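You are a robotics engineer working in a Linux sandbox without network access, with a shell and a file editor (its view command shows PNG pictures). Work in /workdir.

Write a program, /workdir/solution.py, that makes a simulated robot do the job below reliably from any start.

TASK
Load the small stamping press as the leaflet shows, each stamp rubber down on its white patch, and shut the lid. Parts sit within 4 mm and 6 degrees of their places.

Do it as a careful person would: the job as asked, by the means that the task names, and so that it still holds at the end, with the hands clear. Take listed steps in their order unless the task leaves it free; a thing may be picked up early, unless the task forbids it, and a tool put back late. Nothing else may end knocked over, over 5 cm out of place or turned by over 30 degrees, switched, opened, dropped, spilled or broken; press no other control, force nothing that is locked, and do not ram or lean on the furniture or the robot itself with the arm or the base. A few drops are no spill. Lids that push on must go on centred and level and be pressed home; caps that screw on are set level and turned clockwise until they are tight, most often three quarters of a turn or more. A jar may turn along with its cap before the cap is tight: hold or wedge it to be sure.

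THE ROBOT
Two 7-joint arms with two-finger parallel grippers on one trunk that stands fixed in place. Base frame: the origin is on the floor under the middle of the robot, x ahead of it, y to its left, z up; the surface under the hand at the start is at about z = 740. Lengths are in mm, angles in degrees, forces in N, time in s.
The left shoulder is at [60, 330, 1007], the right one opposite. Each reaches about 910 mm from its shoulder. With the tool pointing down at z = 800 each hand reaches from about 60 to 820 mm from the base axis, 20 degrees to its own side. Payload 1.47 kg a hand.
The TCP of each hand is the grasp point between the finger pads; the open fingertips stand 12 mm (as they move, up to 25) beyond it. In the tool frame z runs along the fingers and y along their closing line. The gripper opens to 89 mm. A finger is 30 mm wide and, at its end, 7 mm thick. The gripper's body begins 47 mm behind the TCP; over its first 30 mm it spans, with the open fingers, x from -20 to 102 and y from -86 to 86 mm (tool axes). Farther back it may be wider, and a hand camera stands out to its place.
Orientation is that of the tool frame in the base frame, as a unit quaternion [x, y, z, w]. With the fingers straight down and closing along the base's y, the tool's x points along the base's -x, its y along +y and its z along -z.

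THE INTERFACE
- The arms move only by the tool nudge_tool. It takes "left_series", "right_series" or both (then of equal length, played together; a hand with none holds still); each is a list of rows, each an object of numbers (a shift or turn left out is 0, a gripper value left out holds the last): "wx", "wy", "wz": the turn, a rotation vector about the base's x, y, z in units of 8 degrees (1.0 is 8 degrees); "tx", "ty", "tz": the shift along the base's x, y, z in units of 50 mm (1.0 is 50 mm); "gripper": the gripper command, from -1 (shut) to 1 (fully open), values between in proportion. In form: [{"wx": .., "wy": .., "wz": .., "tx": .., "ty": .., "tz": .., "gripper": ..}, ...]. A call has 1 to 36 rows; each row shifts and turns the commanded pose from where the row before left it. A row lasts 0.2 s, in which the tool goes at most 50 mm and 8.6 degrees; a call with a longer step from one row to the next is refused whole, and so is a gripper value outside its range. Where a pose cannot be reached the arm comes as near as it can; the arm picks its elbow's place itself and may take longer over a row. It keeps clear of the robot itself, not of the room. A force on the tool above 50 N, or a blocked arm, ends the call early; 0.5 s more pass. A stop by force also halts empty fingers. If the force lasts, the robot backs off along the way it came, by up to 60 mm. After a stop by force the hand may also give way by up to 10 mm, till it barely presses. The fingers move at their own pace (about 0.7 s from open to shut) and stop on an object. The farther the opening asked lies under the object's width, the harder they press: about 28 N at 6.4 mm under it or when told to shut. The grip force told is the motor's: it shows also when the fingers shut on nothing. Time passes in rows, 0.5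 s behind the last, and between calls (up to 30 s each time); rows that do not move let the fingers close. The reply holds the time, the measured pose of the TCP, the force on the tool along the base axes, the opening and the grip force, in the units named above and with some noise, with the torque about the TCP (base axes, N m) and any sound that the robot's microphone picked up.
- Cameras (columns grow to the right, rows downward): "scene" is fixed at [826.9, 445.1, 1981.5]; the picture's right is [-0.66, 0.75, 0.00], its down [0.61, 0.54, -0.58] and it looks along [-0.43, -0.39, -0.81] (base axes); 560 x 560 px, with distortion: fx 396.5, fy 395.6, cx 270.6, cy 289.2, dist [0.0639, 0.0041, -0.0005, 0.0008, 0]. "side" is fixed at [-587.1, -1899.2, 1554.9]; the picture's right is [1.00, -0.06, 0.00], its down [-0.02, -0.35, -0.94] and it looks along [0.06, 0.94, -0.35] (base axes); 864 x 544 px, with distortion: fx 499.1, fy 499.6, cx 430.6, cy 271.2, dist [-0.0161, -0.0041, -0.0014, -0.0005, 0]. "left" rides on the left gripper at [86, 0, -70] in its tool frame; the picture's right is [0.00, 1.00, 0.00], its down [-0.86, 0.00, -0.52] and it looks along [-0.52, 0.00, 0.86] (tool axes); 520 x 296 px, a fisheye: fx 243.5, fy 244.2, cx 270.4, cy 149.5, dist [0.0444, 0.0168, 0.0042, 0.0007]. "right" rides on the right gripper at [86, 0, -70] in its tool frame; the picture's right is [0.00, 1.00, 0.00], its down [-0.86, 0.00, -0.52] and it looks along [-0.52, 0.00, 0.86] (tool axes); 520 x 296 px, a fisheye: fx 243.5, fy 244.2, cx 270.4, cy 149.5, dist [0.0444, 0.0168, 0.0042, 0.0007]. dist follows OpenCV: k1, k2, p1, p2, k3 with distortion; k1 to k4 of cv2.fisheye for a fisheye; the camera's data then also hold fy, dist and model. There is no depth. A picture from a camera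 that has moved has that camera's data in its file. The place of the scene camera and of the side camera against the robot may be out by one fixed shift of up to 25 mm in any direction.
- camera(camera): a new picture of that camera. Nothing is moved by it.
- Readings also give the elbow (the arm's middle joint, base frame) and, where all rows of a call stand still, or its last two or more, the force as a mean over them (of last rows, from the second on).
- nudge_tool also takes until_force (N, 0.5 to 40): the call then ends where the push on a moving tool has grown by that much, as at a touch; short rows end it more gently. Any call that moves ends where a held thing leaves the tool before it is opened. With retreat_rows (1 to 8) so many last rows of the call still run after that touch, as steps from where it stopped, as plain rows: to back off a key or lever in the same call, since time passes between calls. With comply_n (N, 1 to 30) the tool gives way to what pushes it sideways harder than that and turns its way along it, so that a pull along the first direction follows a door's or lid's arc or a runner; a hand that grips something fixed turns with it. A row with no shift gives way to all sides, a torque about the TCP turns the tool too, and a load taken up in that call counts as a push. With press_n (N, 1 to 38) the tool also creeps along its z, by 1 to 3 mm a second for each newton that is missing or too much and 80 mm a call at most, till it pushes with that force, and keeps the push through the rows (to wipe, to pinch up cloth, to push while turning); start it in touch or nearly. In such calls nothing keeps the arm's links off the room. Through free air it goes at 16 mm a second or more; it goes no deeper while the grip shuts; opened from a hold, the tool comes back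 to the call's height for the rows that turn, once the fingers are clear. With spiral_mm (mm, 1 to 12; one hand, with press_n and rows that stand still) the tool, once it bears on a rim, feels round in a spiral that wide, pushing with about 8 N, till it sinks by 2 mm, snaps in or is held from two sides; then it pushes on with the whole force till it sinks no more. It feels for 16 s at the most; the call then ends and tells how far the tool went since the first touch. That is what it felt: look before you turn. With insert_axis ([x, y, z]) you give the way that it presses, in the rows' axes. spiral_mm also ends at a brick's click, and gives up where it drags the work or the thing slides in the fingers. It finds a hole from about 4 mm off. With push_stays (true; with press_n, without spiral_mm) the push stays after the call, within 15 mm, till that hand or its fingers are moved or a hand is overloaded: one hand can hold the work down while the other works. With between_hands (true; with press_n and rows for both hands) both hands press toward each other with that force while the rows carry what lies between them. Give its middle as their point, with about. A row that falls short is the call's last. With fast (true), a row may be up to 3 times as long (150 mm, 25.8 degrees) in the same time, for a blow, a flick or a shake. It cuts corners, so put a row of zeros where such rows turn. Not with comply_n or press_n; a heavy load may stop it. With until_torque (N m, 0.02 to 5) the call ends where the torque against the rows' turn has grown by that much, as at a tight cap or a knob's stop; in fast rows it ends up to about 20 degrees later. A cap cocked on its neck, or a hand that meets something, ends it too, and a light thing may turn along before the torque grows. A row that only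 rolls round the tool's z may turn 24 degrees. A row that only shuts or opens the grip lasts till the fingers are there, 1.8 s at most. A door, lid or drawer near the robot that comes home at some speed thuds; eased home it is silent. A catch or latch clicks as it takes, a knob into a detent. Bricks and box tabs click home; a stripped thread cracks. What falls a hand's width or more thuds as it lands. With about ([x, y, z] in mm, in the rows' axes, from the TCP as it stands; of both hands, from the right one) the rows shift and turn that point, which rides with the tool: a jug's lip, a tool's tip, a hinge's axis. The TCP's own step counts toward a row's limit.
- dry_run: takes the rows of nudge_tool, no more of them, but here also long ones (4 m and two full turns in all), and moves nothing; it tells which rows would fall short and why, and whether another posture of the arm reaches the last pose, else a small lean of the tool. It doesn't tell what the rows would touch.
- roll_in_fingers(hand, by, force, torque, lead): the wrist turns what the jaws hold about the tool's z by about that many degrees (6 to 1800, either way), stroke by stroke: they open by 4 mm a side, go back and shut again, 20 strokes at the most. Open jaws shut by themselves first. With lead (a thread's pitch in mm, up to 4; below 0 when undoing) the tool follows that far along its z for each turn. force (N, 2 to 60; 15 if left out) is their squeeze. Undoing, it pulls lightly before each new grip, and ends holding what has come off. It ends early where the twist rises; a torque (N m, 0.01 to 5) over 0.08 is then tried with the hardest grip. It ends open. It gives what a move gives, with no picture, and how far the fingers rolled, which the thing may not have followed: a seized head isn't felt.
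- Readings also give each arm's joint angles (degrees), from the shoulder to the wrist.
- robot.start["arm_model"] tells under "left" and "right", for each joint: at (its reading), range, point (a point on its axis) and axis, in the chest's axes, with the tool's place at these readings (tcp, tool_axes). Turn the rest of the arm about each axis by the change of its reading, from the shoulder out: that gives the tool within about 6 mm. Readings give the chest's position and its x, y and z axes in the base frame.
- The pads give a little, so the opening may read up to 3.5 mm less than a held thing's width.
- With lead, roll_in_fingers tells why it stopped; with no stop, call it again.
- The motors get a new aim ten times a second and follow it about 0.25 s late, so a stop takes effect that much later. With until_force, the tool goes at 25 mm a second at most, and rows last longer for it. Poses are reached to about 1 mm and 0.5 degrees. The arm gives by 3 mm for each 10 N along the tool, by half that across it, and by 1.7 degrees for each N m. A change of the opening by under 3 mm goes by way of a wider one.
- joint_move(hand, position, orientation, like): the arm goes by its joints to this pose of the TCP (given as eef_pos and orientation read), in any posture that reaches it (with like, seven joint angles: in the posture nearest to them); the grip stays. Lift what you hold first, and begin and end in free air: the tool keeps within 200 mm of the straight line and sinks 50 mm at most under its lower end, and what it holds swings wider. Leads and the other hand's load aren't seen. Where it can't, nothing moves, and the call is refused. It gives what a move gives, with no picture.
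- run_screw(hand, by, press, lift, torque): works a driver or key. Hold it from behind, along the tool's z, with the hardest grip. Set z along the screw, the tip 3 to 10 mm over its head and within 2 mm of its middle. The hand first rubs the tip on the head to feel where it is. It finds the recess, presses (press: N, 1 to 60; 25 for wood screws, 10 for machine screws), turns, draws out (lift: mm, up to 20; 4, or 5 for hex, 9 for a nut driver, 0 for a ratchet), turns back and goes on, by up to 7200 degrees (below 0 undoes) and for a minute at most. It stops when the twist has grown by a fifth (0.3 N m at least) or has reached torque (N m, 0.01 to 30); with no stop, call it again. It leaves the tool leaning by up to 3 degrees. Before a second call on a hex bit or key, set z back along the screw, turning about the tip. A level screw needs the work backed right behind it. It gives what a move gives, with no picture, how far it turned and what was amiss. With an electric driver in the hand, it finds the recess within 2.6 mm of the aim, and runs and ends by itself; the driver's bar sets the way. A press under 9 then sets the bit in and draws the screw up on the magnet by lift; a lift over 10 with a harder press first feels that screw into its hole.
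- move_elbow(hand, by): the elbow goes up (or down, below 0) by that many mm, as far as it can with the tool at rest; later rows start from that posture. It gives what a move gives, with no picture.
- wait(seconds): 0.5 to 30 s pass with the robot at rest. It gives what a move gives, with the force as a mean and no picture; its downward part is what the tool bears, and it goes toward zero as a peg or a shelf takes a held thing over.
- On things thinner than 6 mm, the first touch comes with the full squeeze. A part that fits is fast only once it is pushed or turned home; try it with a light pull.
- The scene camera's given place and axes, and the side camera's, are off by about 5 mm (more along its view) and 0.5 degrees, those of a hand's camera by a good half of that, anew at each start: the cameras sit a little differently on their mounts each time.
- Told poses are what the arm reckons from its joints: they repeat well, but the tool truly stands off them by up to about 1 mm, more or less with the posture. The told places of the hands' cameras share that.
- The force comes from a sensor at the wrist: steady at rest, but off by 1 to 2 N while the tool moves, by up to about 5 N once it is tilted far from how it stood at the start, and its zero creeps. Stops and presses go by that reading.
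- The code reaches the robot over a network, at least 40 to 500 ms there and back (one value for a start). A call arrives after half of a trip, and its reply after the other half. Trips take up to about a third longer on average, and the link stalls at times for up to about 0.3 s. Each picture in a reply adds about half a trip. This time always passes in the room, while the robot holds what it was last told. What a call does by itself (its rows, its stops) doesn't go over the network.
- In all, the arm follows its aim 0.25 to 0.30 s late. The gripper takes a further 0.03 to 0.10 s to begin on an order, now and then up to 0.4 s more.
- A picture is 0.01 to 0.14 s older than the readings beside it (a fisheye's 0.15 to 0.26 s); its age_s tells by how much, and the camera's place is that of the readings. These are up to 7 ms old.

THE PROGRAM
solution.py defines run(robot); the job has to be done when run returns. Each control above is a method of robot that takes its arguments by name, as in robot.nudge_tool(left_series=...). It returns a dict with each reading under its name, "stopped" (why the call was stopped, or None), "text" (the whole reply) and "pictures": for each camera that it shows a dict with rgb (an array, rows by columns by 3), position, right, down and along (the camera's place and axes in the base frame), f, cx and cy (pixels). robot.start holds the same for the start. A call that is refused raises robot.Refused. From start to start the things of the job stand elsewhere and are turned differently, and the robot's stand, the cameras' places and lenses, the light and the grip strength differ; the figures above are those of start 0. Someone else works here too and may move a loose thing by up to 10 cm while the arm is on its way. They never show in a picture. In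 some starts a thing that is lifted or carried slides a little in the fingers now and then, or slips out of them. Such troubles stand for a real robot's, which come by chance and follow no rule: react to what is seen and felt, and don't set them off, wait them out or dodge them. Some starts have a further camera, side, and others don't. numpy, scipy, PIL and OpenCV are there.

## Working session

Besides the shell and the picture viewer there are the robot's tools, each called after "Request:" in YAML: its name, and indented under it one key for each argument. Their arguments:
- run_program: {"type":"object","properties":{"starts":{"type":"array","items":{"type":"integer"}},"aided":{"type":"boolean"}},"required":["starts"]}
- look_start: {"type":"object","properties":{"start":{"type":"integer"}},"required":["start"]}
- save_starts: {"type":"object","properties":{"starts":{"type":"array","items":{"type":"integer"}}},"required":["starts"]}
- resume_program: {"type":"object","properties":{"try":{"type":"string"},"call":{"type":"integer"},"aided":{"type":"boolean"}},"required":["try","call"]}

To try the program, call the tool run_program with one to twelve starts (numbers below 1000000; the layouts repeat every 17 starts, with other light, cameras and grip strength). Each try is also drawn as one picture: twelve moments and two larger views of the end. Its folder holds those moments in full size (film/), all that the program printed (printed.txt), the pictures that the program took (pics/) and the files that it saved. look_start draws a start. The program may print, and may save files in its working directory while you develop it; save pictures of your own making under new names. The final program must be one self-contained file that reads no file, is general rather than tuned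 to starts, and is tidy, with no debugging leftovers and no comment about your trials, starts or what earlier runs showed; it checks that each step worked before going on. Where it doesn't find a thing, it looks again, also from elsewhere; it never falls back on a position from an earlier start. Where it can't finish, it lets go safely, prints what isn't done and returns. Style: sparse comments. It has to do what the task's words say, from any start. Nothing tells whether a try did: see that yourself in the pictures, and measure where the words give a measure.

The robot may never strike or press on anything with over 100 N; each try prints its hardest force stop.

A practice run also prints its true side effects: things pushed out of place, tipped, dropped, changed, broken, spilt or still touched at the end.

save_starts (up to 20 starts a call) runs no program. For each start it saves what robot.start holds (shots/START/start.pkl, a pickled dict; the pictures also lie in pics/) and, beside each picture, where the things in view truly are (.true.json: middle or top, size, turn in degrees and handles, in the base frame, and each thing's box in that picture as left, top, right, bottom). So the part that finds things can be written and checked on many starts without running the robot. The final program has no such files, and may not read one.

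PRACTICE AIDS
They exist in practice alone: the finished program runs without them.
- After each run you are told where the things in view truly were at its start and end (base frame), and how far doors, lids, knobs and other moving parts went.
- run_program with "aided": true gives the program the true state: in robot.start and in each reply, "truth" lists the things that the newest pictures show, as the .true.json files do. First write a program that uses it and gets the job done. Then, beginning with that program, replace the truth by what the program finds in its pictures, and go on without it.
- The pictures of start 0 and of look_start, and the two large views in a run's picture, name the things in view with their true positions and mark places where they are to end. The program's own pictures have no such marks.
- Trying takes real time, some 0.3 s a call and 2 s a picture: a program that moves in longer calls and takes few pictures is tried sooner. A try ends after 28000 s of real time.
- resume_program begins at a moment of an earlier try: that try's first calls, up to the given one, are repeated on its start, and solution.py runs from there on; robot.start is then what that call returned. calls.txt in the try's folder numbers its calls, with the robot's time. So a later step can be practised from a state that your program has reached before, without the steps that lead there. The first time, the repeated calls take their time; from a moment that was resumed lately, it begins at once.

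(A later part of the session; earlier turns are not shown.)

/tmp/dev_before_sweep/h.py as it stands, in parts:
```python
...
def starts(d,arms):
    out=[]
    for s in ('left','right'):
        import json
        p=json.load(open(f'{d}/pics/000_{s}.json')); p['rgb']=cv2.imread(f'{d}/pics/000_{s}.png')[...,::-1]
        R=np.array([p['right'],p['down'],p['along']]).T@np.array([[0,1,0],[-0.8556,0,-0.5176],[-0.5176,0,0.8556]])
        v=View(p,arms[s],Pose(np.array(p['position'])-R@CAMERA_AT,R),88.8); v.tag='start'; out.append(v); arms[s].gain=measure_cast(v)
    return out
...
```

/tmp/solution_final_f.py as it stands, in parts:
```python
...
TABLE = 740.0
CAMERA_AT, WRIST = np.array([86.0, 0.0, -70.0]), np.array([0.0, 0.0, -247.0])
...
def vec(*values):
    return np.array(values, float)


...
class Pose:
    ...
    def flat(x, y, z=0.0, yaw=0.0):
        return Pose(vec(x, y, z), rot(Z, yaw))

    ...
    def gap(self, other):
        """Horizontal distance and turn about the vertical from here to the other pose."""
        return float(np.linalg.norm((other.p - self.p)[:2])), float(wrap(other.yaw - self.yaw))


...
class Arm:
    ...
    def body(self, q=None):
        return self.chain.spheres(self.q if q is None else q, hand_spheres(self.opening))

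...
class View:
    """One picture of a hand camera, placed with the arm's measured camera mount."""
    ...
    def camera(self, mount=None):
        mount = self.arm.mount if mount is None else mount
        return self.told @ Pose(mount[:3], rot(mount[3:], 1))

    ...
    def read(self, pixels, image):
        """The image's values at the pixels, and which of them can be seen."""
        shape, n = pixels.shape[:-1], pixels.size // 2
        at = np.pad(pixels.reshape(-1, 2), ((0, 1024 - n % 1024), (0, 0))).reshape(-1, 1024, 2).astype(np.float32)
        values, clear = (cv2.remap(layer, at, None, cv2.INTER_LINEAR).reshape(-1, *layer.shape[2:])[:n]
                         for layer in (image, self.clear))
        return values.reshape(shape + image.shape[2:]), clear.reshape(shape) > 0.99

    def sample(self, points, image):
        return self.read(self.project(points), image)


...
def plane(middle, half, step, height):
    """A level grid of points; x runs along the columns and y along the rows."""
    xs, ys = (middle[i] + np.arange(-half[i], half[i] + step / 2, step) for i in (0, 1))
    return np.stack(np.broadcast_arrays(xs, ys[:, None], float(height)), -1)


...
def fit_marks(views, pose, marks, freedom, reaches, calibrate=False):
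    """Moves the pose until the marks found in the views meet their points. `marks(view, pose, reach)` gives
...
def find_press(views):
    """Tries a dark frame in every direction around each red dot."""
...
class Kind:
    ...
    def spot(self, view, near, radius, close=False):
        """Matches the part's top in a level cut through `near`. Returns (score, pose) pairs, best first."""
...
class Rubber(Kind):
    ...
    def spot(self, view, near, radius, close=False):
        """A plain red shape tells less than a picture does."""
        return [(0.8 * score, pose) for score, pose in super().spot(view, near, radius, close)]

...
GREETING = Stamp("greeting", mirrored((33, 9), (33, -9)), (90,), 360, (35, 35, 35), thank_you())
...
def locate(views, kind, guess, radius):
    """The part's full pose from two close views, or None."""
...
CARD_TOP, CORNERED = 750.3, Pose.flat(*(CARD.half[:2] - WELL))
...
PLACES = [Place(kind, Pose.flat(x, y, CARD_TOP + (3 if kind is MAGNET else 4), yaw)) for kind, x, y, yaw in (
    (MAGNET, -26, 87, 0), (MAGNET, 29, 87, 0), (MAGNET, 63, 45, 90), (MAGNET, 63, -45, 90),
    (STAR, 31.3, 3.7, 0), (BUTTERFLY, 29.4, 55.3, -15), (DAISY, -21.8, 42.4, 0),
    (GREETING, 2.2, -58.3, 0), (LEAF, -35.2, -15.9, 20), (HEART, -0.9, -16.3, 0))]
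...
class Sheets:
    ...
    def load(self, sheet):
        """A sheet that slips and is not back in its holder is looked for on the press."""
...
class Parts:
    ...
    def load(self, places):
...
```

View /tmp/m1149.png

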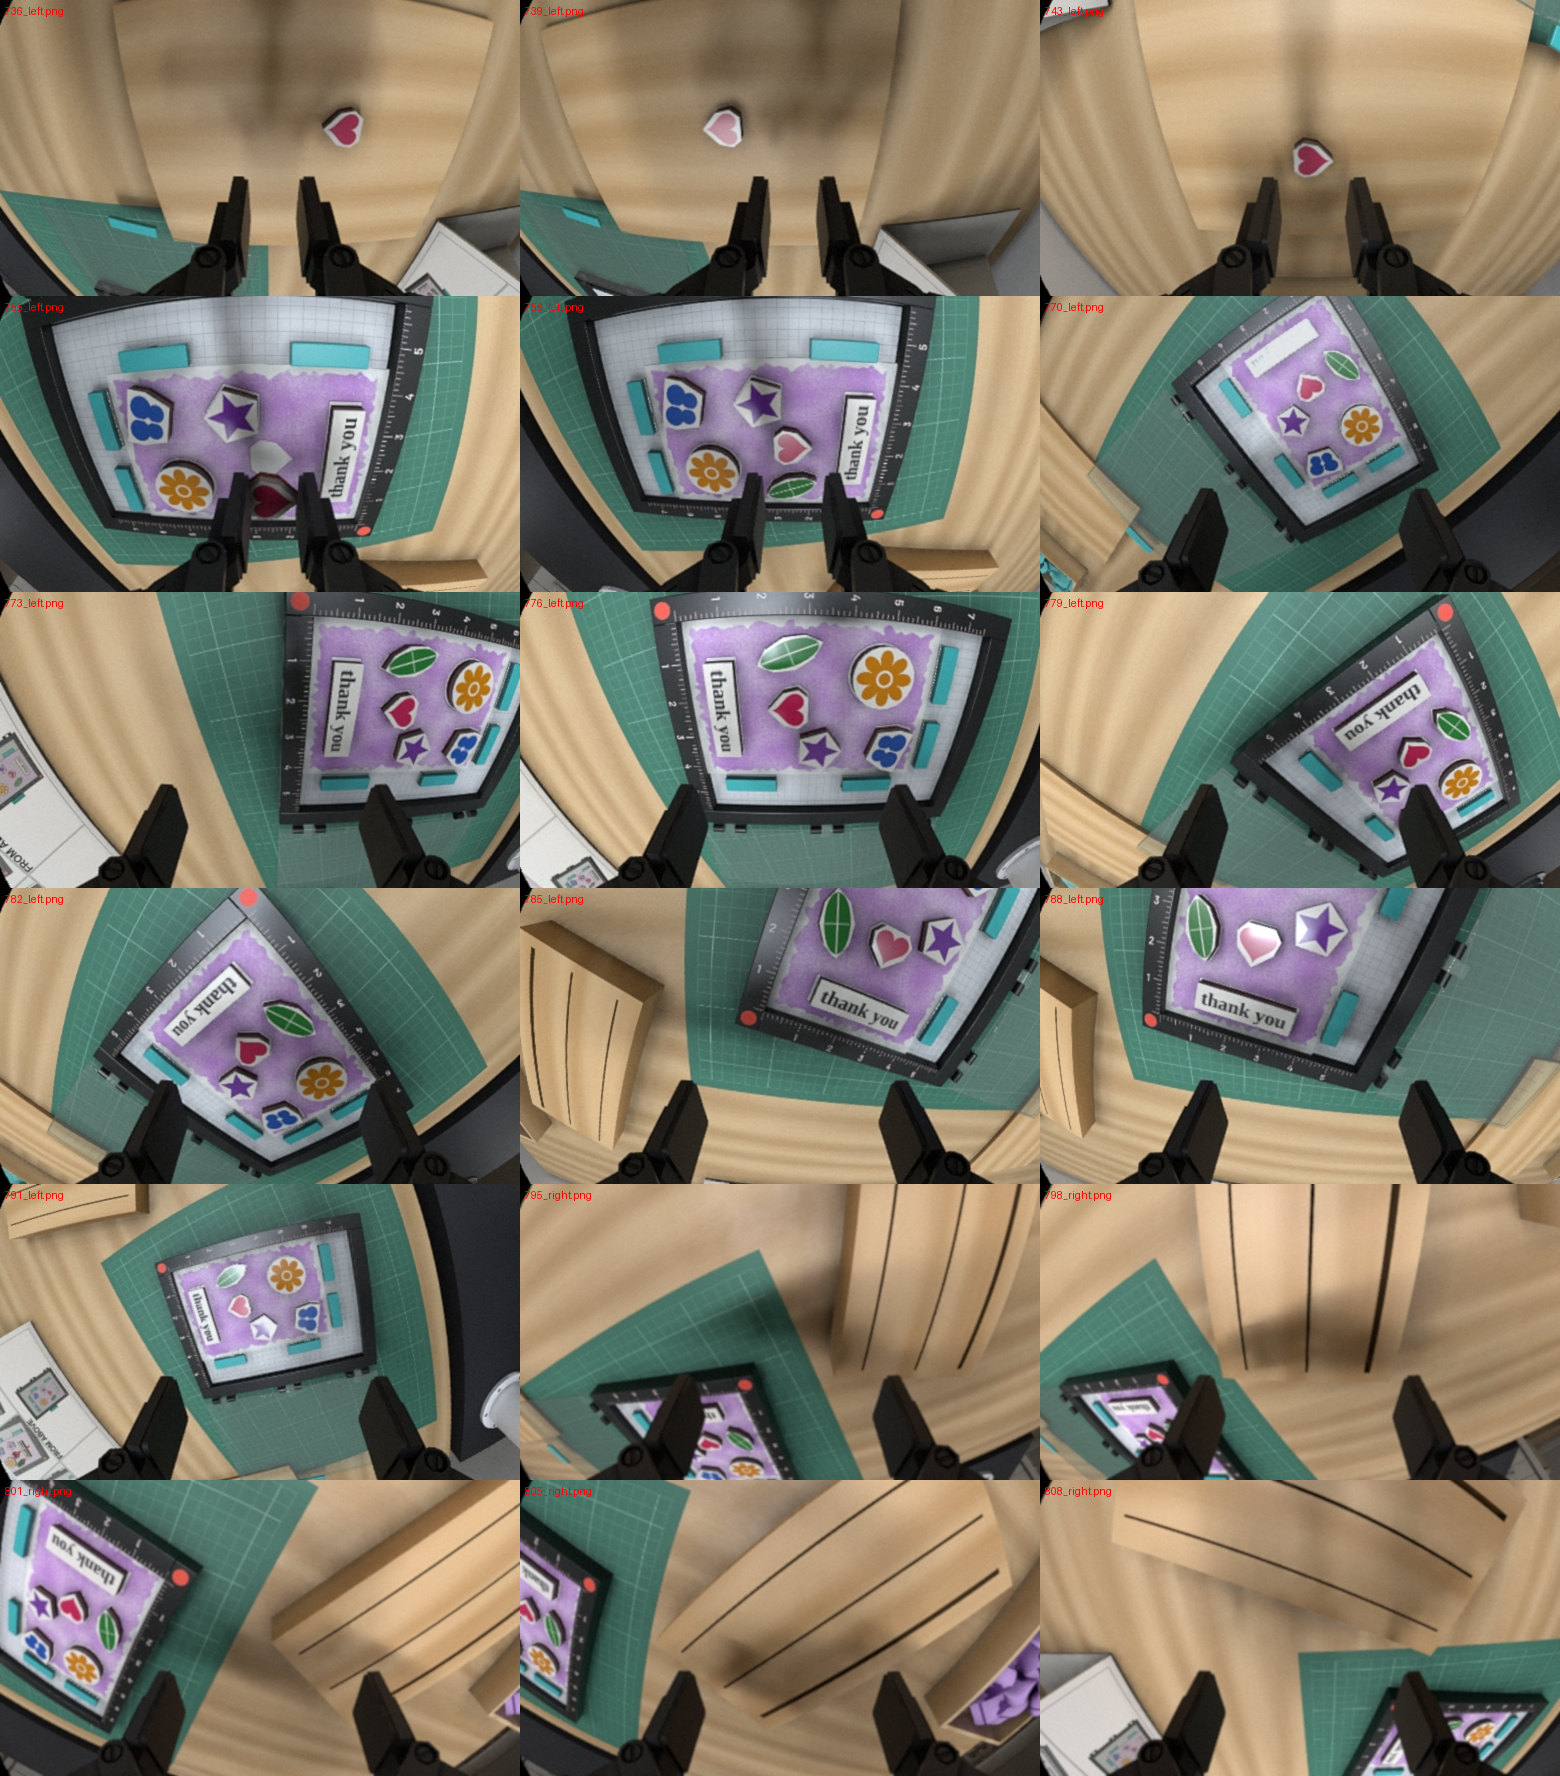

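```bash
cd /workdir; ls dev; cat runs/120_start1149/pics/773_left.json; grep -n "class View" -A75 solution.py
```

```text
base.py
drift.py
drift2.py
e1.py
e2.py
e3.py
e4.py
e5.py
e6.py
e7.py
e8.py
e9.py
ed.py
errs.py
final_v1.py
finstat.py
h.py
j2.py
judge.py
lay.py
lint.py
magstat.py
off.py
p1.py
p2.py
p2a.py
p2c.py
p2d.py
p2e.py
p3.py
p3b.py
p3c.py
r0.py
r_drag.py
r_lean.py
r_rel.py
r_x.py
sheet.py
t_bias.py
t_cal.py
t_card.py
t_close.py
t_drift.py
t_fallen.py
t_held.py
t_hover.py
t_hover2.py
t_moved.py
t_pick.py
t_plan.py
t_rand.py
t_spot.py
ut.py
x1.py
x2.py
x3.py
x_drop.py
x_err.py
x_flip.py
x_flip2.py
x_force.py
x_lid.py
x_mag.py
x_mag2.py
x_probe.py
x_probe2.py
x_rim.py
x_seat.py
{"position": [509.4, -104.1, 899.1], "right": [-0.9823, 0.1875, 0.0015], "down": [0.1611, 0.8401, 0.518], "along": [0.0959, 0.5092, -0.8553], "f": 243.5, "cx": 270.4, "cy": 149.5, "fy": 244.2, "dist": [0.0444, 0.0168, 0.0042, 0.0007], "model": "fisheye", "age_s": 0.222}437:class View:
438-    """One picture of a hand camera, placed with the arm's measured camera mount."""
439-
440-    def __init__(self, picture, arm, tool, opening):
441-        self.rgb = np.ascontiguousarray(picture["rgb"]).astype(np.float32)
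442-        self.arm, self.tool, self.opening = arm, tool, opening
443-        axes = np.array([picture["right"], picture["down"], picture["along"]], float).T
444-        self.told = Pose(tool @ CAMERA_AT, Rotation.from_matrix(axes).as_matrix())
445-        self.focal = vec(picture["f"], picture.get("fy", picture["f"]))
446-        self.centre = vec(picture["cx"], picture["cy"])
447-        self.dist = np.array(picture["dist"], float)
448-
449-    def camera(self, mount=None):
450-        mount = self.arm.mount if mount is None else mount
451-        return self.told @ Pose(mount[:3], rot(mount[3:], 1))
452-
453-    def project(self, points, mount=None):
454-        q = self.camera(mount).inv @ points
455-        r = np.hypot(q[..., 0], q[..., 1]) + 1e-9
456-        t = np.minimum(np.arctan2(r, q[..., 2]), 1.5)
457-        return q[..., :2] * (t * np.polyval(np.r_[self.dist[::-1], 1], t * t) / r)[..., None] * self.focal + self.centre
458-
459-    def ray(self, pixels):
460-        flat = (np.asarray(pixels, float) - self.centre) / self.focal
461-        t = r = np.linalg.norm(flat, axis=-1, keepdims=True) + 1e-9
462-        for _ in range(8):
463-            t = r / np.polyval(np.r_[self.dist[::-1], 1], t * t)
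464-        return np.concatenate([flat / r * np.sin(t), np.cos(t)], -1) @ self.camera().R.T
465-
466-    def onto(self, pixels, height):
467-        rays, eye = self.ray(pixels), self.camera().p
468-        return eye + rays * (height - eye[2]) / np.minimum(rays[..., 2:], -1e-3)
469-
470-    @cached_property
471-    def clear(self):
472-        """1 where the picture is not hidden by the hand's own fingers."""
473-        mask = np.ones(self.rgb.shape[:2], np.uint8)
474-        inner, tip = self.opening / 2 - 0.5, tip_reach(self.opening) + 1
475-        for sign in (-1, 1):
476-            for width, near, far in ((9, tip - 14, tip), (16, tip - 44, tip - 11), (22, tip - 75, tip - 44)):
477-                grid = np.mgrid[-16:16:3j, inner:inner + width:3j, near:far:4j].reshape(3, -1).T * (1, sign, 1)
478-                cv2.fillConvexPoly(mask, cv2.convexHull(np.int32(self.project(self.tool @ grid))), 0)
479-        return cv2.erode(mask, np.ones((3, 3)), borderValue=0).astype(np.float32)
480-
481-    @cached_property
482-    def logs(self):
483-        """Logarithms of the colours, without the camera's cast."""
484-        return np.log(cv2.GaussianBlur(self.rgb, (0, 0), 0.6) * self.arm.gain + 12).astype(np.float32)
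485-
486-    @cached_property
487-    def hue(self):
488-        """Red over green and blue over green."""
489-        return self.logs[..., ::2] - self.logs[..., 1:2]
490-
491-    def read(self, pixels, image):
492-        """The image's values at the pixels, and which of them can be seen."""
493-        shape, n = pixels.shape[:-1], pixels.size // 2
494-        at = np.pad(pixels.reshape(-1, 2), ((0, 1024 - n % 1024), (0, 0))).reshape(-1, 1024, 2).astype(np.float32)
495-        values, clear = (cv2.remap(layer, at, None, cv2.INTER_LINEAR).reshape(-1, *layer.shape[2:])[:n]
496-                         for layer in (image, self.clear))
497-        return values.reshape(shape + image.shape[2:]), clear.reshape(shape) > 0.99
498-
499-    def sample(self, points, image):
500-        return self.read(self.project(points), image)
501-
502-
503-def ramp(value, low, high):
504-    return np.clip((value - low) / (high - low), 0, 1).astype(np.float32)
505-
506-
507-def wooden(view):
508-    return (np.abs(view.hue - (0.18, -0.29)) < (0.1, 0.14)).all(-1).astype(np.float32)
509-
510-
511-def grey(view):
512-    return ramp(np.linalg.norm(view.hue - (0.01, -0.04), axis=-1), 0.2, 0.12)
```

```bash
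cd /workdir; grep -n "^def find_edges" -A90 solution.py
```

```text
572:def find_edges(view, pose, edges, image, reach, least):
573-    """Looks across each edge for the step in the image: a fall on the way out, or any change of a colour image.
574-    Returns the edge points that have one, the pixels found and the picture's normals there."""
575-    at = view.project(pose @ edges[:, 0])
576-    along, out = (view.project(pose @ (edges[:, 0] + 0.5 * edges[:, i])) - at for i in (1, 2))
577-    along /= np.linalg.norm(along, axis=1, keepdims=True) + 1e-9
578-    normal = along[:, ::-1] * (1, -1)
579-    normal *= np.where((normal * out).sum(1) < 0, -1, 1)[:, None]
580-    offsets = np.arange(-reach - 1.5, reach + 1.6, 0.5)
581-    pixels = (at[:, None, None] + offsets[:, None, None] * normal[:, None, None]
582-              + np.arange(-1.5, 2)[:, None] * along[:, None, None])
583-    values, seen = view.read(pixels, image)
584-    profile = values.mean(2)
585-    step = profile[:, :-4] - profile[:, 4:]
586-    step, offsets = np.linalg.norm(step, axis=2) if step.ndim == 3 else step, offsets[2:-2]
587-    peak = (step[:, 1:-1] >= step[:, :-2]) & (step[:, 1:-1] > step[:, 2:])
588-    liking = np.where(peak, step[:, 1:-1], 0) * np.exp(-0.7 * (offsets[1:-1] / reach) ** 2)
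589-    rows, k = np.arange(len(at)), liking.argmax(1) + 1
590-    before, top, after = (step[rows, k + i] for i in (-1, 0, 1))
591-    offset = offsets[k] + 0.25 * (before - after) / np.minimum(before - 2 * top + after, -1e-6)
592-    visible = seen.all((1, 2))
593-    good = visible & (top > least) & (liking.max(1) > 0)
594-    return edges[good, 0], (at + offset[:, None] * normal)[good], normal[good], visible.sum()
595-
596-
597-def fit_marks(views, pose, marks, freedom, reaches, calibrate=False):
598-    """Moves the pose until the marks found in the views meet their points. `marks(view, pose, reach)` gives
599-    results as of find_edges. Returns the pose and the share of the visible marks that agree with it."""
600-    arm, start, change = views[0].arm, pose, np.zeros(6)
601-    spread = np.r_[np.maximum(freedom, 1e-3), [2, 2, 3.5, 0.3, 0.3, 0.3] if calibrate else []]
602-    for reach in reaches:
603-        found = [(view, *result) for view in views for result in marks(view, pose, reach)]
604-
605-        def misses(x):
606-            moved, mount = nudged(start, x), x[6:] if calibrate else None
607-            return np.concatenate([((view.project(moved @ points, mount) - pixels) * normals).sum(1)
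608-                                   for view, points, pixels, normals, _ in found])
609-
610-        def residuals(scaled):
611-            miss = misses(scaled * spread) / max(0.5, reach / 4)
612-            return np.r_[np.sign(miss) * np.sqrt(np.log1p(miss ** 2)), scaled]
613-
614-        x = np.r_[change, arm.mount if calibrate else []]
615-        x = least_squares(residuals, x / spread, max_nfev=12).x * spread
616-        change, pose = x[:6], nudged(start, x)
617-        if calibrate:
618-            arm.mount = x[6:]
619-    return pose, (np.abs(misses(x)) < 1.2).sum() / max(12, sum(f[-1] for f in found))
620-
621-
622-# ---------------------------------------------------------------- finding the press
623-
624-FRAME, WELL, RIM, FLOOR = vec(91, 115), vec(75, 99), 758.0, 744.0
625-DOT = vec(-83, -107, RIM)
626-
627-
628-def spot_dot(view, pose, reach):
629-    patch = pose @ plane(DOT, (7 + reach, 7 + reach), 0.5, RIM)
630-    weight, seen = view.sample(patch, red(view))
631-    if not seen.all() or not 25 < weight.sum() / 4 < 160:
632-        return np.zeros((0, 3)), np.zeros((0, 2)), np.zeros((0, 2)), 0
633-    middle = view.project((patch * weight[..., None]).sum((0, 1)) / weight.sum())
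634-    return np.tile(DOT, (12, 1)), np.tile(middle, (12, 1)), np.tile(np.eye(2), (6, 1)), 12
635-
636-
637-def press_marks(view, pose, reach):
638-    eye = pose.inv @ view.camera().p
639-    outer = outline((*FRAME, 8.5), eye, 8, Z * (RIM - 8.5))
640-    outer = outer[outer[:, 0, 0] < FRAME[0] - 1]
641-    if reach > 4:
642-        return [find_edges(view, pose, outer, grey(view), reach, 0.3), spot_dot(view, pose, reach)]
643-    inner, well = [np.zeros((0, 3, 3))], np.r_[WELL, 0]
644-    for side in (X, -X, Y, -Y):
645-        if (side * well - eye) @ side > 0.25 * (eye[2] - RIM):
646-            middle, run = side * well + Z * RIM, np.cross(Z, side) * well
647-            inner.append(line(middle - run, middle + run, -side, 8))
648-    return [find_edges(view, pose, outer, view.rgb, reach, 14), spot_dot(view, pose, reach),
649-            find_edges(view, pose, np.concatenate(inner), view.rgb.mean(2), reach, 6)]
650-
651-
652-def find_press(views):
653-    """Tries a dark frame in every direction around each red dot."""
654-    rim, around = (np.concatenate([line((*a, RIM), (*b, RIM), Z, 12)[:, 0] for a, b in zip(c, np.roll(c, 1, 0))])
655-                   for c in ((FRAME + margin) * [(1, 1), (1, -1), (-1, -1), (-1, 1)] for margin in (-7, 14)))
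656-    turns = np.array([rot(Z, yaw) for yaw in range(0, 360, 2)])
657-    greys, best = [grey(view) * (view.logs.mean(2) < np.percentile(view.logs, 70)) for view in views], (0.5, None)
658-    for view in views:
659-        for blob in blobs(red(view) * view.clear > 0.3):
660-            dot = view.onto(blob.mean(0)[::-1], RIM)
661-            if not 3 <= len(blob) < 400 or not 150 < dot[0] < 1000 or abs(dot[1]) > 700:
662-                continue
```

```bash
cd /workdir; sed -n 1,60p dev/off.py; grep -n "def look\b" -A22 solution.py; grep -n "def track_press" -A25 solution.py;  grep -n "def see_card" -A25 solution.py; grep -n "^PLACES" -B3 -A12 solution.py; grep -n "CAMERA_AT\b" solution.py | head -3; grep -n "gain" solution.py
```

```text
exec(open('/workdir/dev/h.py').read())
def offline(d,t=1e9):
    st=pickle.load(open('/workdir/shots/0/start.pkl','rb')); b=Bench(types.SimpleNamespace(start=st,Refused=KeyError))
    log=[e for e in pickle.load(open(f'/workdir/runs/{d}/log.pkl','rb'))['log'] if e['t']<=t+.1]; V=[]
    for e in log:
        a=getattr(b,e['side']); a.mount,a.gain=e['extra']; v=View(e['pic'],a,Pose(*e['tool']),e['opening']); v.t,v.tag,v.truth=e['t'],e['tag'],e['truth']; V.append(v)
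    S=[v for v in V if v.tag=='survey']; b.overview=S[2:]; b.room.update(wall=find_wall(S[:2]),leaflet=find_leaflet(S),tray=find_tray([v for v in S if v.arm is b.left]))
    b.set_press(Pose(*log[-1]['press'])); b.card=log[-1]['card'] and Pose(*log[-1]['card'])
    return b,V
427:    def look(self):
428-        if not self.settled:
429-            self._call("wait", seconds=0.5)
430-            self.settled = True
431-        picture = self._call("camera", camera=self.side)["pictures"][self.side]
432-        return View(picture, self, self.pose, self.opening)
433-
434-
435-# ---------------------------------------------------------------- pictures
436-
437-class View:
438-    """One picture of a hand camera, placed with the arm's measured camera mount."""
439-
440-    def __init__(self, picture, arm, tool, opening):
441-        self.rgb = np.ascontiguousarray(picture["rgb"]).astype(np.float32)
442-        self.arm, self.tool, self.opening = arm, tool, opening
443-        axes = np.array([picture["right"], picture["down"], picture["along"]], float).T
444-        self.told = Pose(tool @ CAMERA_AT, Rotation.from_matrix(axes).as_matrix())
445-        self.focal = vec(picture["f"], picture.get("fy", picture["f"]))
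446-        self.centre = vec(picture["cx"], picture["cy"])
447-        self.dist = np.array(picture["dist"], float)
448-
449-    def camera(self, mount=None):
1340:    def track_press(self, view, by_card=True):
1341-        """Updates the press's pose and the camera's height from one picture; tells whether it could."""
1342-        for fresh, marks in itertools.product((False, True), [self.all_marks] * by_card + [press_marks]):
1343-            pose = find_press([view]) if fresh else self.press
1344-            if pose is not None:
1345-                pose, share = fit_marks([view], Pose.flat(*pose.p[:2], 0, pose.yaw), marks,
1346-                                        (10, 10, 1.5, 0, 0, 4), (10, 6, 3, 2) if fresh else (6, 3, 2))
1347-                if share > (0.7 if fresh else 0.45 + 0.05 * self.press.gap(pose)[0]):
1348-                    view.told += -Z * pose.p[2]
1349-                    self.set_press(pose)
1350-                    return True
1351-        return False
1352-
1353-    def look_over(self, point, turn, height):
1354-        for arm in self.arms_for(point):
1355-            if arm.reach(*overlooks(arm, point, turn, height)):
1356-                return arm.look()
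1357-        return None
1358-
1359-    def press_views(self, by_card=True):
1360-        for turn, height in ((180, 220), (100, 200), (260, 240), (140, 340), (20, 300), (220, 180), (60, 180)):
1361-            view = self.look_over(self.press.p, turn, height)
1362-            if view is not None and self.track_press(view, by_card):
1363-                yield view
1364-
1365-    def see_press(self):
1370:    def see_card(self):
1371-        """Measures the card in the press by its white patches and its stamps. Returns the view."""
1372-        for view in self.press_views(by_card=False):
1373-            for shift in sorted(itertools.product(range(-20, 61, 10), repeat=2), key=np.linalg.norm):
1374-                pose, share = fit_marks([view], self.press @ (CORNERED + vec(*shift, 0)), self.print_marks,
1375-                                        (10, 10, 0, 0, 0, 6), (10, 6, 3, 2))
1376-                if share > 0.55:
1377-                    self.card = self.press.inv @ pose
1378-                    return view
1379-        raise Trouble("the card's print is not to be seen in the press")
1380-
1381-    def rest_finger(self, point, height, opening=0):
1382-        """Sets the fingertips down on a point in the press frame. Returns the arm and the height that it felt."""
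1383-        point = self.press @ vec(*point[:2], height)
1384-        for sideways, lean, arm, turn in itertools.product((0, 90), (0, 20, 35, 50), self.arms_for(point), (180, 0)):
1385-            R = outward(arm, point, lean) @ rot(Z, heading(point - arm.chain.shoulder) + turn + sideways) @ DOWN
1386-            tool = Pose(point - R @ lowest_corner(R, opening), R)
1387-            plan = arm.plan([tool + Z * 40, tool], opening)
1388-            if plan and plan[0] < 3:
1389-                arm.grip(opening)
1390-                arm.travel(tool + Z * 40, plan[1])
1391-                if not arm.follow(tool + Z * 12, speed=20, guard=2):
1392-                    arm.touch(-Z * 18, speed=5)
1393-                return arm, height + arm.pose.p[2] - tool.p[2]
1394-        raise Trouble("the fingertips find no way there")
1395-
1099-    pose: Pose
1100-
1101-
1102:PLACES = [Place(kind, Pose.flat(x, y, CARD_TOP + (3 if kind is MAGNET else 4), yaw)) for kind, x, y, yaw in (
1103-    (MAGNET, -26, 87, 0), (MAGNET, 29, 87, 0), (MAGNET, 63, 45, 90), (MAGNET, 63, -45, 90),
1104-    (STAR, 31.3, 3.7, 0), (BUTTERFLY, 29.4, 55.3, -15), (DAISY, -21.8, 42.4, 0),
1105-    (GREETING, 2.2, -58.3, 0), (LEAF, -35.2, -15.9, 20), (HEART, -0.9, -16.3, 0))]
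1106-KINDS = list(dict.fromkeys(place.kind for place in PLACES))
1107-
1108-
1109-class Column:
1110-    """The room in and under a convex body."""
1111-
1112-    def __init__(self, corners):
1113-        self.sides, self.top = ConvexHull(corners[:, :2]).equations, corners[:, 2].max()
1114-
21:CAMERA_AT, WRIST = np.array([86.0, 0.0, -70.0]), np.array([0.0, 0.0, -247.0])
444:        self.told = Pose(tool @ CAMERA_AT, Rotation.from_matrix(axes).as_matrix())
1241:    return Pose(np.asarray(eye, float) - R @ CAMERA_AT, R)
221:        self.mount, self.gain = np.zeros(6), np.ones(3)
484:        return np.log(cv2.GaussianBlur(self.rgb, (0, 0), 0.6) * self.arm.gain + 12).astype(np.float32)
540:    """Channel gains that give the table its usual colour."""
704:def agreed_steps(maps, yaw, gain=1):
709:        steps.append(cv2.dilate(np.tanh(gain * change), np.ones((3, 1))))
934:        red, _, blue = np.moveaxis(view.rgb * view.arm.gain, 2, 0)
1274:            view.arm.gain = measure_cast(view)
1697:        """A lid that is stopped on its way is laid down again, so that it does not fall."""
1881:        spots, self.mistaken = [*rounds, "lid", vec(740, 380, 0), vec(560, -220, 0), "again", *rounds], []
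2182:        """Magnets that lie amiss in the well are taken out, and all is looked over before one is set again.
```

```bash
cd /workdir; cat dev/h.py; sed -n 536,552p solution.py; sed -n 1232,1242p solution.py; sed -n 1262,1300p solution.py; ls runs/120_start1149/; ls runs/120_start1149/pics/*.png | sed 's/.*\///' | sort -n | head -20 | tr '\n' ' '
```

```text
import sys,pickle,glob,time,types
sys.path.insert(0,'/workdir/dev')
from ut import save,grid,gam
import os
PARTS=[f for f in ('p1','p2a','p2','p2c','p2d','p2e','p3','p3b','p3c') if os.path.exists(f'/workdir/dev/{f}.py')]
exec(compile(''.join(open(f'/workdir/dev/{f}.py').read() for f in PARTS),'/tmp/all.py','exec'))
open('/tmp/all.py','w').write(''.join(open(f'/workdir/dev/{f}.py').read() for f in PARTS))
def TRACE(*a): pass
np.set_printoptions(suppress=True,precision=2,linewidth=200)
def loadrun(d):
    D=pickle.load(open(d+'/log.pkl','rb'))
    arms={s:types.SimpleNamespace(side=s,mount=np.zeros(6),gain=np.ones(3)) for s in ('left','right')}
    views=[]
    for e in D['log']:
        v=View(e['pic'],arms[e['side']],Pose(*e['tool']),e['opening']); v.tag=e['tag']; v.extra=e.get('extra'); v.truth=e['truth']; views.append(v)
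    T={}
    for t in list(D['truth'])+[t for e in D['log'] for t in (e['truth'] or [])]: T.setdefault((t['name'],tuple(t['centre'])),t)
    return arms,views,list(T.values())
def named(T,n): return [t for t in T if n in t['name']]
def true_press(T):
    pr=named(T,'stamping press')[0]; return Pose.flat(*pr['centre'][:2],0,pr['yaw'])@Pose.flat(-3.5,0)
RUNS=[d for d in sorted(glob.glob('/workdir/runs/01[01]_start*')) if os.path.exists(d+'/log.pkl') and os.path.getsize(d+'/log.pkl')>1e6]
def u8(x): return np.clip(x,0,255).astype(np.uint8)
def starts(d,arms):
    out=[]
    for s in ('left','right'):
        import json
        p=json.load(open(f'{d}/pics/000_{s}.json')); p['rgb']=cv2.imread(f'{d}/pics/000_{s}.png')[...,::-1]
        R=np.array([p['right'],p['down'],p['along']]).T@np.array([[0,1,0],[-0.8556,0,-0.5176],[-0.5176,0,0.8556]])
        v=View(p,arms[s],Pose(np.array(p['position'])-R@CAMERA_AT,R),88.8); v.tag='start'; out.append(v); arms[s].gain=measure_cast(v)
    return out
def calibrated(d):
    arms,views,T=loadrun(d); S=starts(d,arms)
    c=find_press(S+[v for v in views if v.tag=='survey'][:2]); P={}
    for s in ('right','left'):
        P[s],q=fit_marks([v for v in views if v.tag in('press','survey') and v.arm.side==s],c,press_marks,(20,20,0,0,0,5),(12,8,4,2,2),True)
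    return arms,views,T,S,P
NAMED=dict(star=STAR,butterfly=BUTTERFLY,daisy=DAISY,greeting=GREETING,leaf=LEAF,heart=HEART)
def tilt(p): return np.degrees(np.arccos(np.clip(p.R[2,2],-1,1)))
def overlay(v,items,c,half=60,s=3):
    u=v.project(c); x,y=int(u[0])-half,int(u[1])-half
    M=np.array([[s,0,-x*s],[0,s,-y*s]],float); im=cv2.warpAffine(gam(u8(v.rgb),.8),M,(2*half*s,2*half*s),flags=cv2.INTER_CUBIC)
    for pts in items:
        for q in v.project(pts): cv2.circle(im,(int(round((q[0]-x)*s)),int(round((q[1]-y)*s))),1,(255,0,0),-1)
    return im
def replay(d):
    arms,views,T=loadrun(d); D=pickle.load(open(d+'/log.pkl','rb'))['log']
    for v,e in zip(views,D):
        v.t=e['t']; v.press=e['press'] and Pose(*e['press']); v.card=e['card'] and Pose(*e['card']); v.arm.mount,v.arm.gain=e['extra']
    return arms,views,T
            for i, box in enumerate(ndimage.find_objects(labels))]


def measure_cast(view):
    """Channel gains that give the table its usual colour."""
    colours, seen = view.sample(plane((520, 0), (280, 550), 8, TABLE), view.rgb)
    r, g, b = colours[seen].T
    wood = np.median(colours[seen][(r > 1.06 * g) & (g > 1.15 * b) & (g > 40)], axis=0)
    return vec(1.21, 1, 0.725) * wood[1] / wood


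def nudged(pose, change):
    return pose @ Pose(change[:3], rot(change[3:6], 1))


def line(a, b, outward, spacing):
    """Points along an edge, each with the edge's direction and the way out of the body."""
    even = (cv2.morphologyEx(values, cv2.MORPH_GRADIENT, disc) < 0.14).all(-1)
    return even & (cv2.erode(np.uint8(seen), disc) > 0) & (view.sample(points, grey(view))[0] < 0.5)


# ---------------------------------------------------------------- the bench and the press

def camera_pose(eye, yaw, pitch):
    """The tool pose whose camera stands at the eye and looks down, toward yaw; pitch turns it further down."""
    R = rot(Z, yaw) @ rot(Y, pitch) @ DOWN
    return Pose(np.asarray(eye, float) - R @ CAMERA_AT, R)

        self.left.other, self.right.other = self.right, self.left
        self.press, self.card, self.lid_angle = None, None, OPEN
        self.overview, self.placed = [], {}

    def arms_for(self, point):
        """The free arms, the handier one first."""
        return sorted((arm for arm in (self.left, self.right) if not arm.busy),
                      key=lambda arm: np.linalg.norm(point - arm.chain.shoulder) + 150 * arm.parked)

    def survey(self):
        views = [self.left.look(), self.right.look()]
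        for view in views:
            view.arm.gain = measure_cast(view)
        self.room.update(wall=find_wall(views), leaflet=find_leaflet(views))
        self.room["holder"] = Box(Pose.flat(500, -400, 820), (400, 300, 80))
        try:
            self.left.park()
        except Trouble:
            self.right.park()
        for x, y, yaw in ((600, -170, -90), (600, -370, -90), (600, -600, 90), (580, 150, 90), (560, 400, -90)):
            arm = self.left if y > 0 else self.right
            if arm.reach(*(camera_pose((x - back, y, 1110 - y / 20), yaw, 12) for back in (0, 40, 80))):
                self.overview.append(arm.look())
        views += self.overview
        self.room["leaflet"] = find_leaflet(views)
        if self.room["leaflet"] is None:
            raise Trouble("the leaflet is not to be seen")
        self.set_press(find_press(views))
        self.calibrate(self.left)
        self.calibrate(self.right)
        self.room["tray"] = find_tray([view for view in views if view.arm is self.left])

    def set_press(self, pose):
        if pose is None:
            raise Trouble("the press is not to be seen")
        before, self.press = self.press, Pose.flat(*pose.p[:2], 0, pose.yaw)
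        for part in self.placed.values():
            part.pose = self.press @ before.inv @ part.pose
        self.room["press"] = Box(self.press @ Pose.flat(5, 0, 745), (97, 116, 20))
calls.txt
film
film.png
pics
printed.txt
solution.py
000_left.png 000_right.png 000_scene.png 000_side.png 001_left.png 002_right.png 007_right.png 010_right.png 014_right.png 019_left.png 023_left.png 027_left.png 031_left.png 034_left.png 038_left.png 044_right.png 047_right.png 051_right.png 055_right.png 059_right.png 
```

```bash
cd /workdir; cat > dev/t_1149.py <<'E'
exec(open('/workdir/dev/h.py').read())
import json,re
d='/workdir/runs/120_start1149'
arms={s:types.SimpleNamespace(side=s,mount=np.zeros(6),gain=np.ones(3)) for s in ('left','right')}
starts(d,arms)
def pic(n,s='left',opening=89):
    p=json.load(open(f'{d}/pics/{n:03d}_{s}.json')); p['rgb']=cv2.imread(f'{d}/pics/{n:03d}_{s}.png')[...,::-1]
    R=np.array([p['right'],p['down'],p['along']]).T@np.array([[0,1,0],[-0.8556,0,-0.5176],[-0.5176,0,0.8556]])
    R=Rotation.from_matrix(R).as_matrix()
    return View(p,arms[s],Pose(np.array(p['position'])-R@CAMERA_AT,R),opening)
V=[pic(n) for n in (770,773,776,779,782,791)]
c=find_press(V[-1:]); P,q=fit_marks(V,c,press_marks,(20,20,0,0,0,5),(12,8,4,2,2),True)
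print(P.p,P.yaw,q,arms['left'].mount,arms['left'].gain)
G=P@CORNERED@PLACES[7].pose; print('goal',G.p,G.yaw)
if __name__=='__main__':
  for a,b in ((773,776),(779,782),(785,788)):
    vs=[pic(a),pic(b)]
    for v in vs: print(a,[(round(s,2),(p.p-G.p)[:2].round(1),p.yaw) for s,p in GREETING.spot(v,G.p,30,True)[:4]])
    r=locate(vs,GREETING,G,30); print(' ->',r and (r[0].p-G.p,r[0].yaw,r[1]))
    for turn in (0,180):
        pose,share=fit_marks(vs,G@Pose.flat(0,0,0,turn),GREETING.marks,(5,5,6,*GREETING.tilts,10),(8,4,2,2)); print('   fit from goal',turn,pose.p-G.p,pose.yaw,share)
  v=pic(770); pose,share=fit_marks([v],G,GREETING.marks,(4,4,0,0,0,4),(5,3,2)); print('review',pose.p-G.p,pose.yaw,share)
  v=pic(791); print([(round(s,2),(p.p-G.p)[:2].round(1),p.yaw) for s,p in GREETING.spot(v,np.r_[P.p[:2],TABLE+8],230)[:10]])
E
python3 dev/t_1149.py
```

```text
[405.35  -2.82  -0.  ] 79.21532332225743 0.8253706754530478 [-1.32 -0.1   1.13 -0.09  0.03 -0.19] [1.05 1.   0.94]
goal [477.34 -32.62 754.3 ] 79.21532332225743
773 []
773 []
 -> None
   fit from goal 0 [-0.47 -0.18  0.88] 79.16757727271354 0.978
   fit from goal 180 [-0.3   0.82  0.91] -100.77826319113952 0.64
779 []
779 []
 -> None
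   fit from goal 0 [-0.35 -0.12  0.26] 79.13874239837453 0.978
   fit from goal 180 [-0.27  0.99 -0.  ] -100.55136665908206 0.644
785 []
785 []
 -> None
   fit from goal 0 [-0.47  0.2   0.95] 79.17597128566932 0.966
   fit from goal 180 [-0.41  1.19  1.2 ] -101.50000784036425 0.65
review [-0.29  0.05  0.  ] 79.26254451158213 0.48
[(0.59, array([  45.3, -168. ]), 157.5), (0.57, array([-269.7,   47.3]), 90.0), (0.57, array([-269.7,   57.8]), 90.0), (0.57, array([-269.7,   68.3]), 90.0), (0.57, array([-269.7,   91. ]), 90.0), (0.57, array([-269.7,   22.8]), 90.0), (0.57, array([-269.7,    7. ]), 90.0), (0.56, array([  57.5, -173.2]), 157.5), (0.55, array([-269.7,  127.8]), 90.0), (0.55, array([  73.3, -180.2]), 157.5)]
```

```bash
cd /workdir; cat > dev/t_1149b.py <<'E'
__name__='x'
exec(open('/workdir/dev/t_1149.py').read())
for n in (773,776,779,782,785,788,791):
    v=pic(n); out=[]
    for place in PLACES[4:]:
        k=place.kind; k.least_match=0.2; g=P@CORNERED@place.pose
        f=[(s,p) for s,p in k.spot(v,g.p,30,n!=791)]
        t=[s for s,p in f if p.gap(g)[0]<5]; o=[s for s,p in f if p.gap(g)[0]>=5]
        out.append(f"{k.name[4:8]} {max(t,default=0):.2f}/{max(o,default=0):.2f}")
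    print(n,out)
v=pic(776); 
for q in ((0,-35),(20,-30),(-20,10),(10,30),(2,-58)):
    print(v.sample(P@CORNERED@plane(q,(3,3),1,CARD_TOP),v.rgb*v.arm.gain)[0].mean((0,1)))
E
python3 dev/t_1149b.py
```

```text
[405.35  -2.82  -0.  ] 79.21532332225743 0.8253706754530478 [-1.32 -0.1   1.13 -0.09  0.03 -0.19] [1.05 1.   0.94]
goal [477.34 -32.62 754.3 ] 79.21532332225743
773 ['star 0.89/0.40', 'butt 0.89/0.42', 'dais 0.91/0.21', 'gree 0.54/0.35', 'leaf 0.91/0.27', 'hear 0.94/0.48']
776 ['star 0.89/0.43', 'butt 0.91/0.41', 'dais 0.91/0.00', 'gree 0.52/0.40', 'leaf 0.68/0.28', 'hear 0.95/0.37']
779 ['star 0.89/0.40', 'butt 0.00/0.33', 'dais 0.86/0.24', 'gree 0.49/0.35', 'leaf 0.89/0.28', 'hear 0.94/0.45']
782 ['star 0.89/0.41', 'butt 0.90/0.42', 'dais 0.90/0.00', 'gree 0.52/0.34', 'leaf 0.90/0.27', 'hear 0.94/0.46']
785 ['star 0.88/0.37', 'butt 0.00/0.34', 'dais 0.00/0.00', 'gree 0.51/0.36', 'leaf 0.86/0.26', 'hear 0.79/0.43']
788 ['star 0.72/0.34', 'butt 0.00/0.32', 'dais 0.00/0.00', 'gree 0.49/0.39', 'leaf 0.78/0.23', 'hear 0.51/0.36']
791 ['star 0.35/0.43', 'butt 0.85/0.39', 'dais 0.87/0.00', 'gree 0.53/0.41', 'leaf 0.60/0.28', 'hear 0.74/0.34']
[165.82 130.23 168.19]
[177.24 144.94 177.66]
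[162.83 127.28 164.17]
[161.43 139.28 157.48]
[166.93 161.46 151.67]
```

```bash
cd /workdir; cat > dev/t_1149c.py <<'E'
__name__='x'
exec(open('/workdir/dev/t_1149.py').read())
def mk(self,grounds):
    def templates(close):
        layers = [cv2.dilate(self.body, cv2.getStructuringElement(cv2.MORPH_ELLIPSE, (25, 25)))]
        for ground, pale in grounds:
            blank = np.where(self.body[..., None], vec(215, 212, 200), ground)
            rgb = np.where(self.ink[..., None], self.colour + pale * (blank - self.colour), blank)
            logs = np.log(cv2.GaussianBlur(rgb, (0, 0), 6.25 if close else 8.75) + 12)
            layers.append(np.dstack([logs.mean(2), 1.5 * (logs[..., ::2] - logs[..., 1:2])]))
        return [layer.astype(np.float32) for layer in layers]
    self.templates=templates
ns=sorted(int(f.split('/')[-1][:3]) for f in glob.glob(d+'/pics/[0-9][0-9][0-9]_left.png'))
ns=[n for n in ns if 440<n<792]
near=[n for n in ns if np.linalg.norm(pic(n).camera().p[:2]-P.p[:2])<230]
k=GREETING; k.least_match=0.2; g=G
for grounds in ([((150,120,90),0),((60,80,65),.3),((150,120,90),.5)],[((175,135,180),0)],[((165,145,165),0)],[((150,150,150),0)]):
    mk(k,grounds); out=[]
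    for n in near:
        v=pic(n); f=k.spot(v,g.p,30,v.camera().p[2]<960)
        out.append(f"{n}:{max([s for s,p in f if p.gap(g)[0]<12],default=0):.2f}")
    print(grounds,' '.join(out))
E
python3 dev/t_1149c.py
```

```text
[405.35  -2.82  -0.  ] 79.21532332225743 0.8253706754530478 [-1.32 -0.1   1.13 -0.09  0.03 -0.19] [1.05 1.   0.94]
goal [477.34 -32.62 754.3 ] 79.21532332225743
[((150, 120, 90), 0), ((60, 80, 65), 0.3), ((150, 120, 90), 0.5)] 465:0.34 478:0.34 481:0.34 485:0.38 504:0.00 513:0.00 534:0.00 545:0.00 550:0.00 553:0.00 556:0.34 559:0.00 562:0.00 584:0.00 595:0.00 618:0.33 628:0.33 651:0.35 661:0.35 687:0.00 698:0.40 721:0.23 732:0.24 755:0.39 766:0.43 770:0.00 773:0.54 776:0.52 779:0.49 782:0.52 785:0.51 788:0.49 791:0.53
[((175, 135, 180), 0)] 465:0.00 478:0.38 481:0.39 485:0.28 504:0.00 513:0.00 534:0.35 545:0.35 550:0.42 553:0.29 556:0.39 559:0.39 562:0.37 584:0.33 595:0.39 618:0.39 628:0.39 651:0.27 661:0.29 687:0.21 698:0.58 721:0.00 732:0.00 755:0.45 766:0.48 770:0.36 773:0.64 776:0.65 779:0.60 782:0.68 785:0.62 788:0.53 791:0.69
[((165, 145, 165), 0)] 465:0.00 478:0.21 481:0.23 485:0.00 504:0.00 513:0.00 534:0.22 545:0.22 550:0.26 553:0.00 556:0.23 559:0.22 562:0.22 584:0.00 595:0.23 618:0.22 628:0.22 651:0.00 661:0.00 687:0.22 698:0.54 721:0.00 732:0.00 755:0.45 766:0.49 770:0.22 773:0.64 776:0.65 779:0.60 782:0.66 785:0.63 788:0.54 791:0.69
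[((150, 150, 150), 0)] 465:0.00 478:0.00 481:0.00 485:0.00 504:0.00 513:0.00 534:0.00 545:0.00 550:0.00 553:0.00 556:0.00 559:0.00 562:0.00 584:0.00 595:0.00 618:0.00 628:0.00 651:0.00 661:0.00 687:0.23 698:0.47 721:0.00 732:0.00 755:0.41 766:0.46 770:0.27 773:0.60 776:0.61 779:0.56 782:0.60 785:0.58 788:0.51 791:0.63
```

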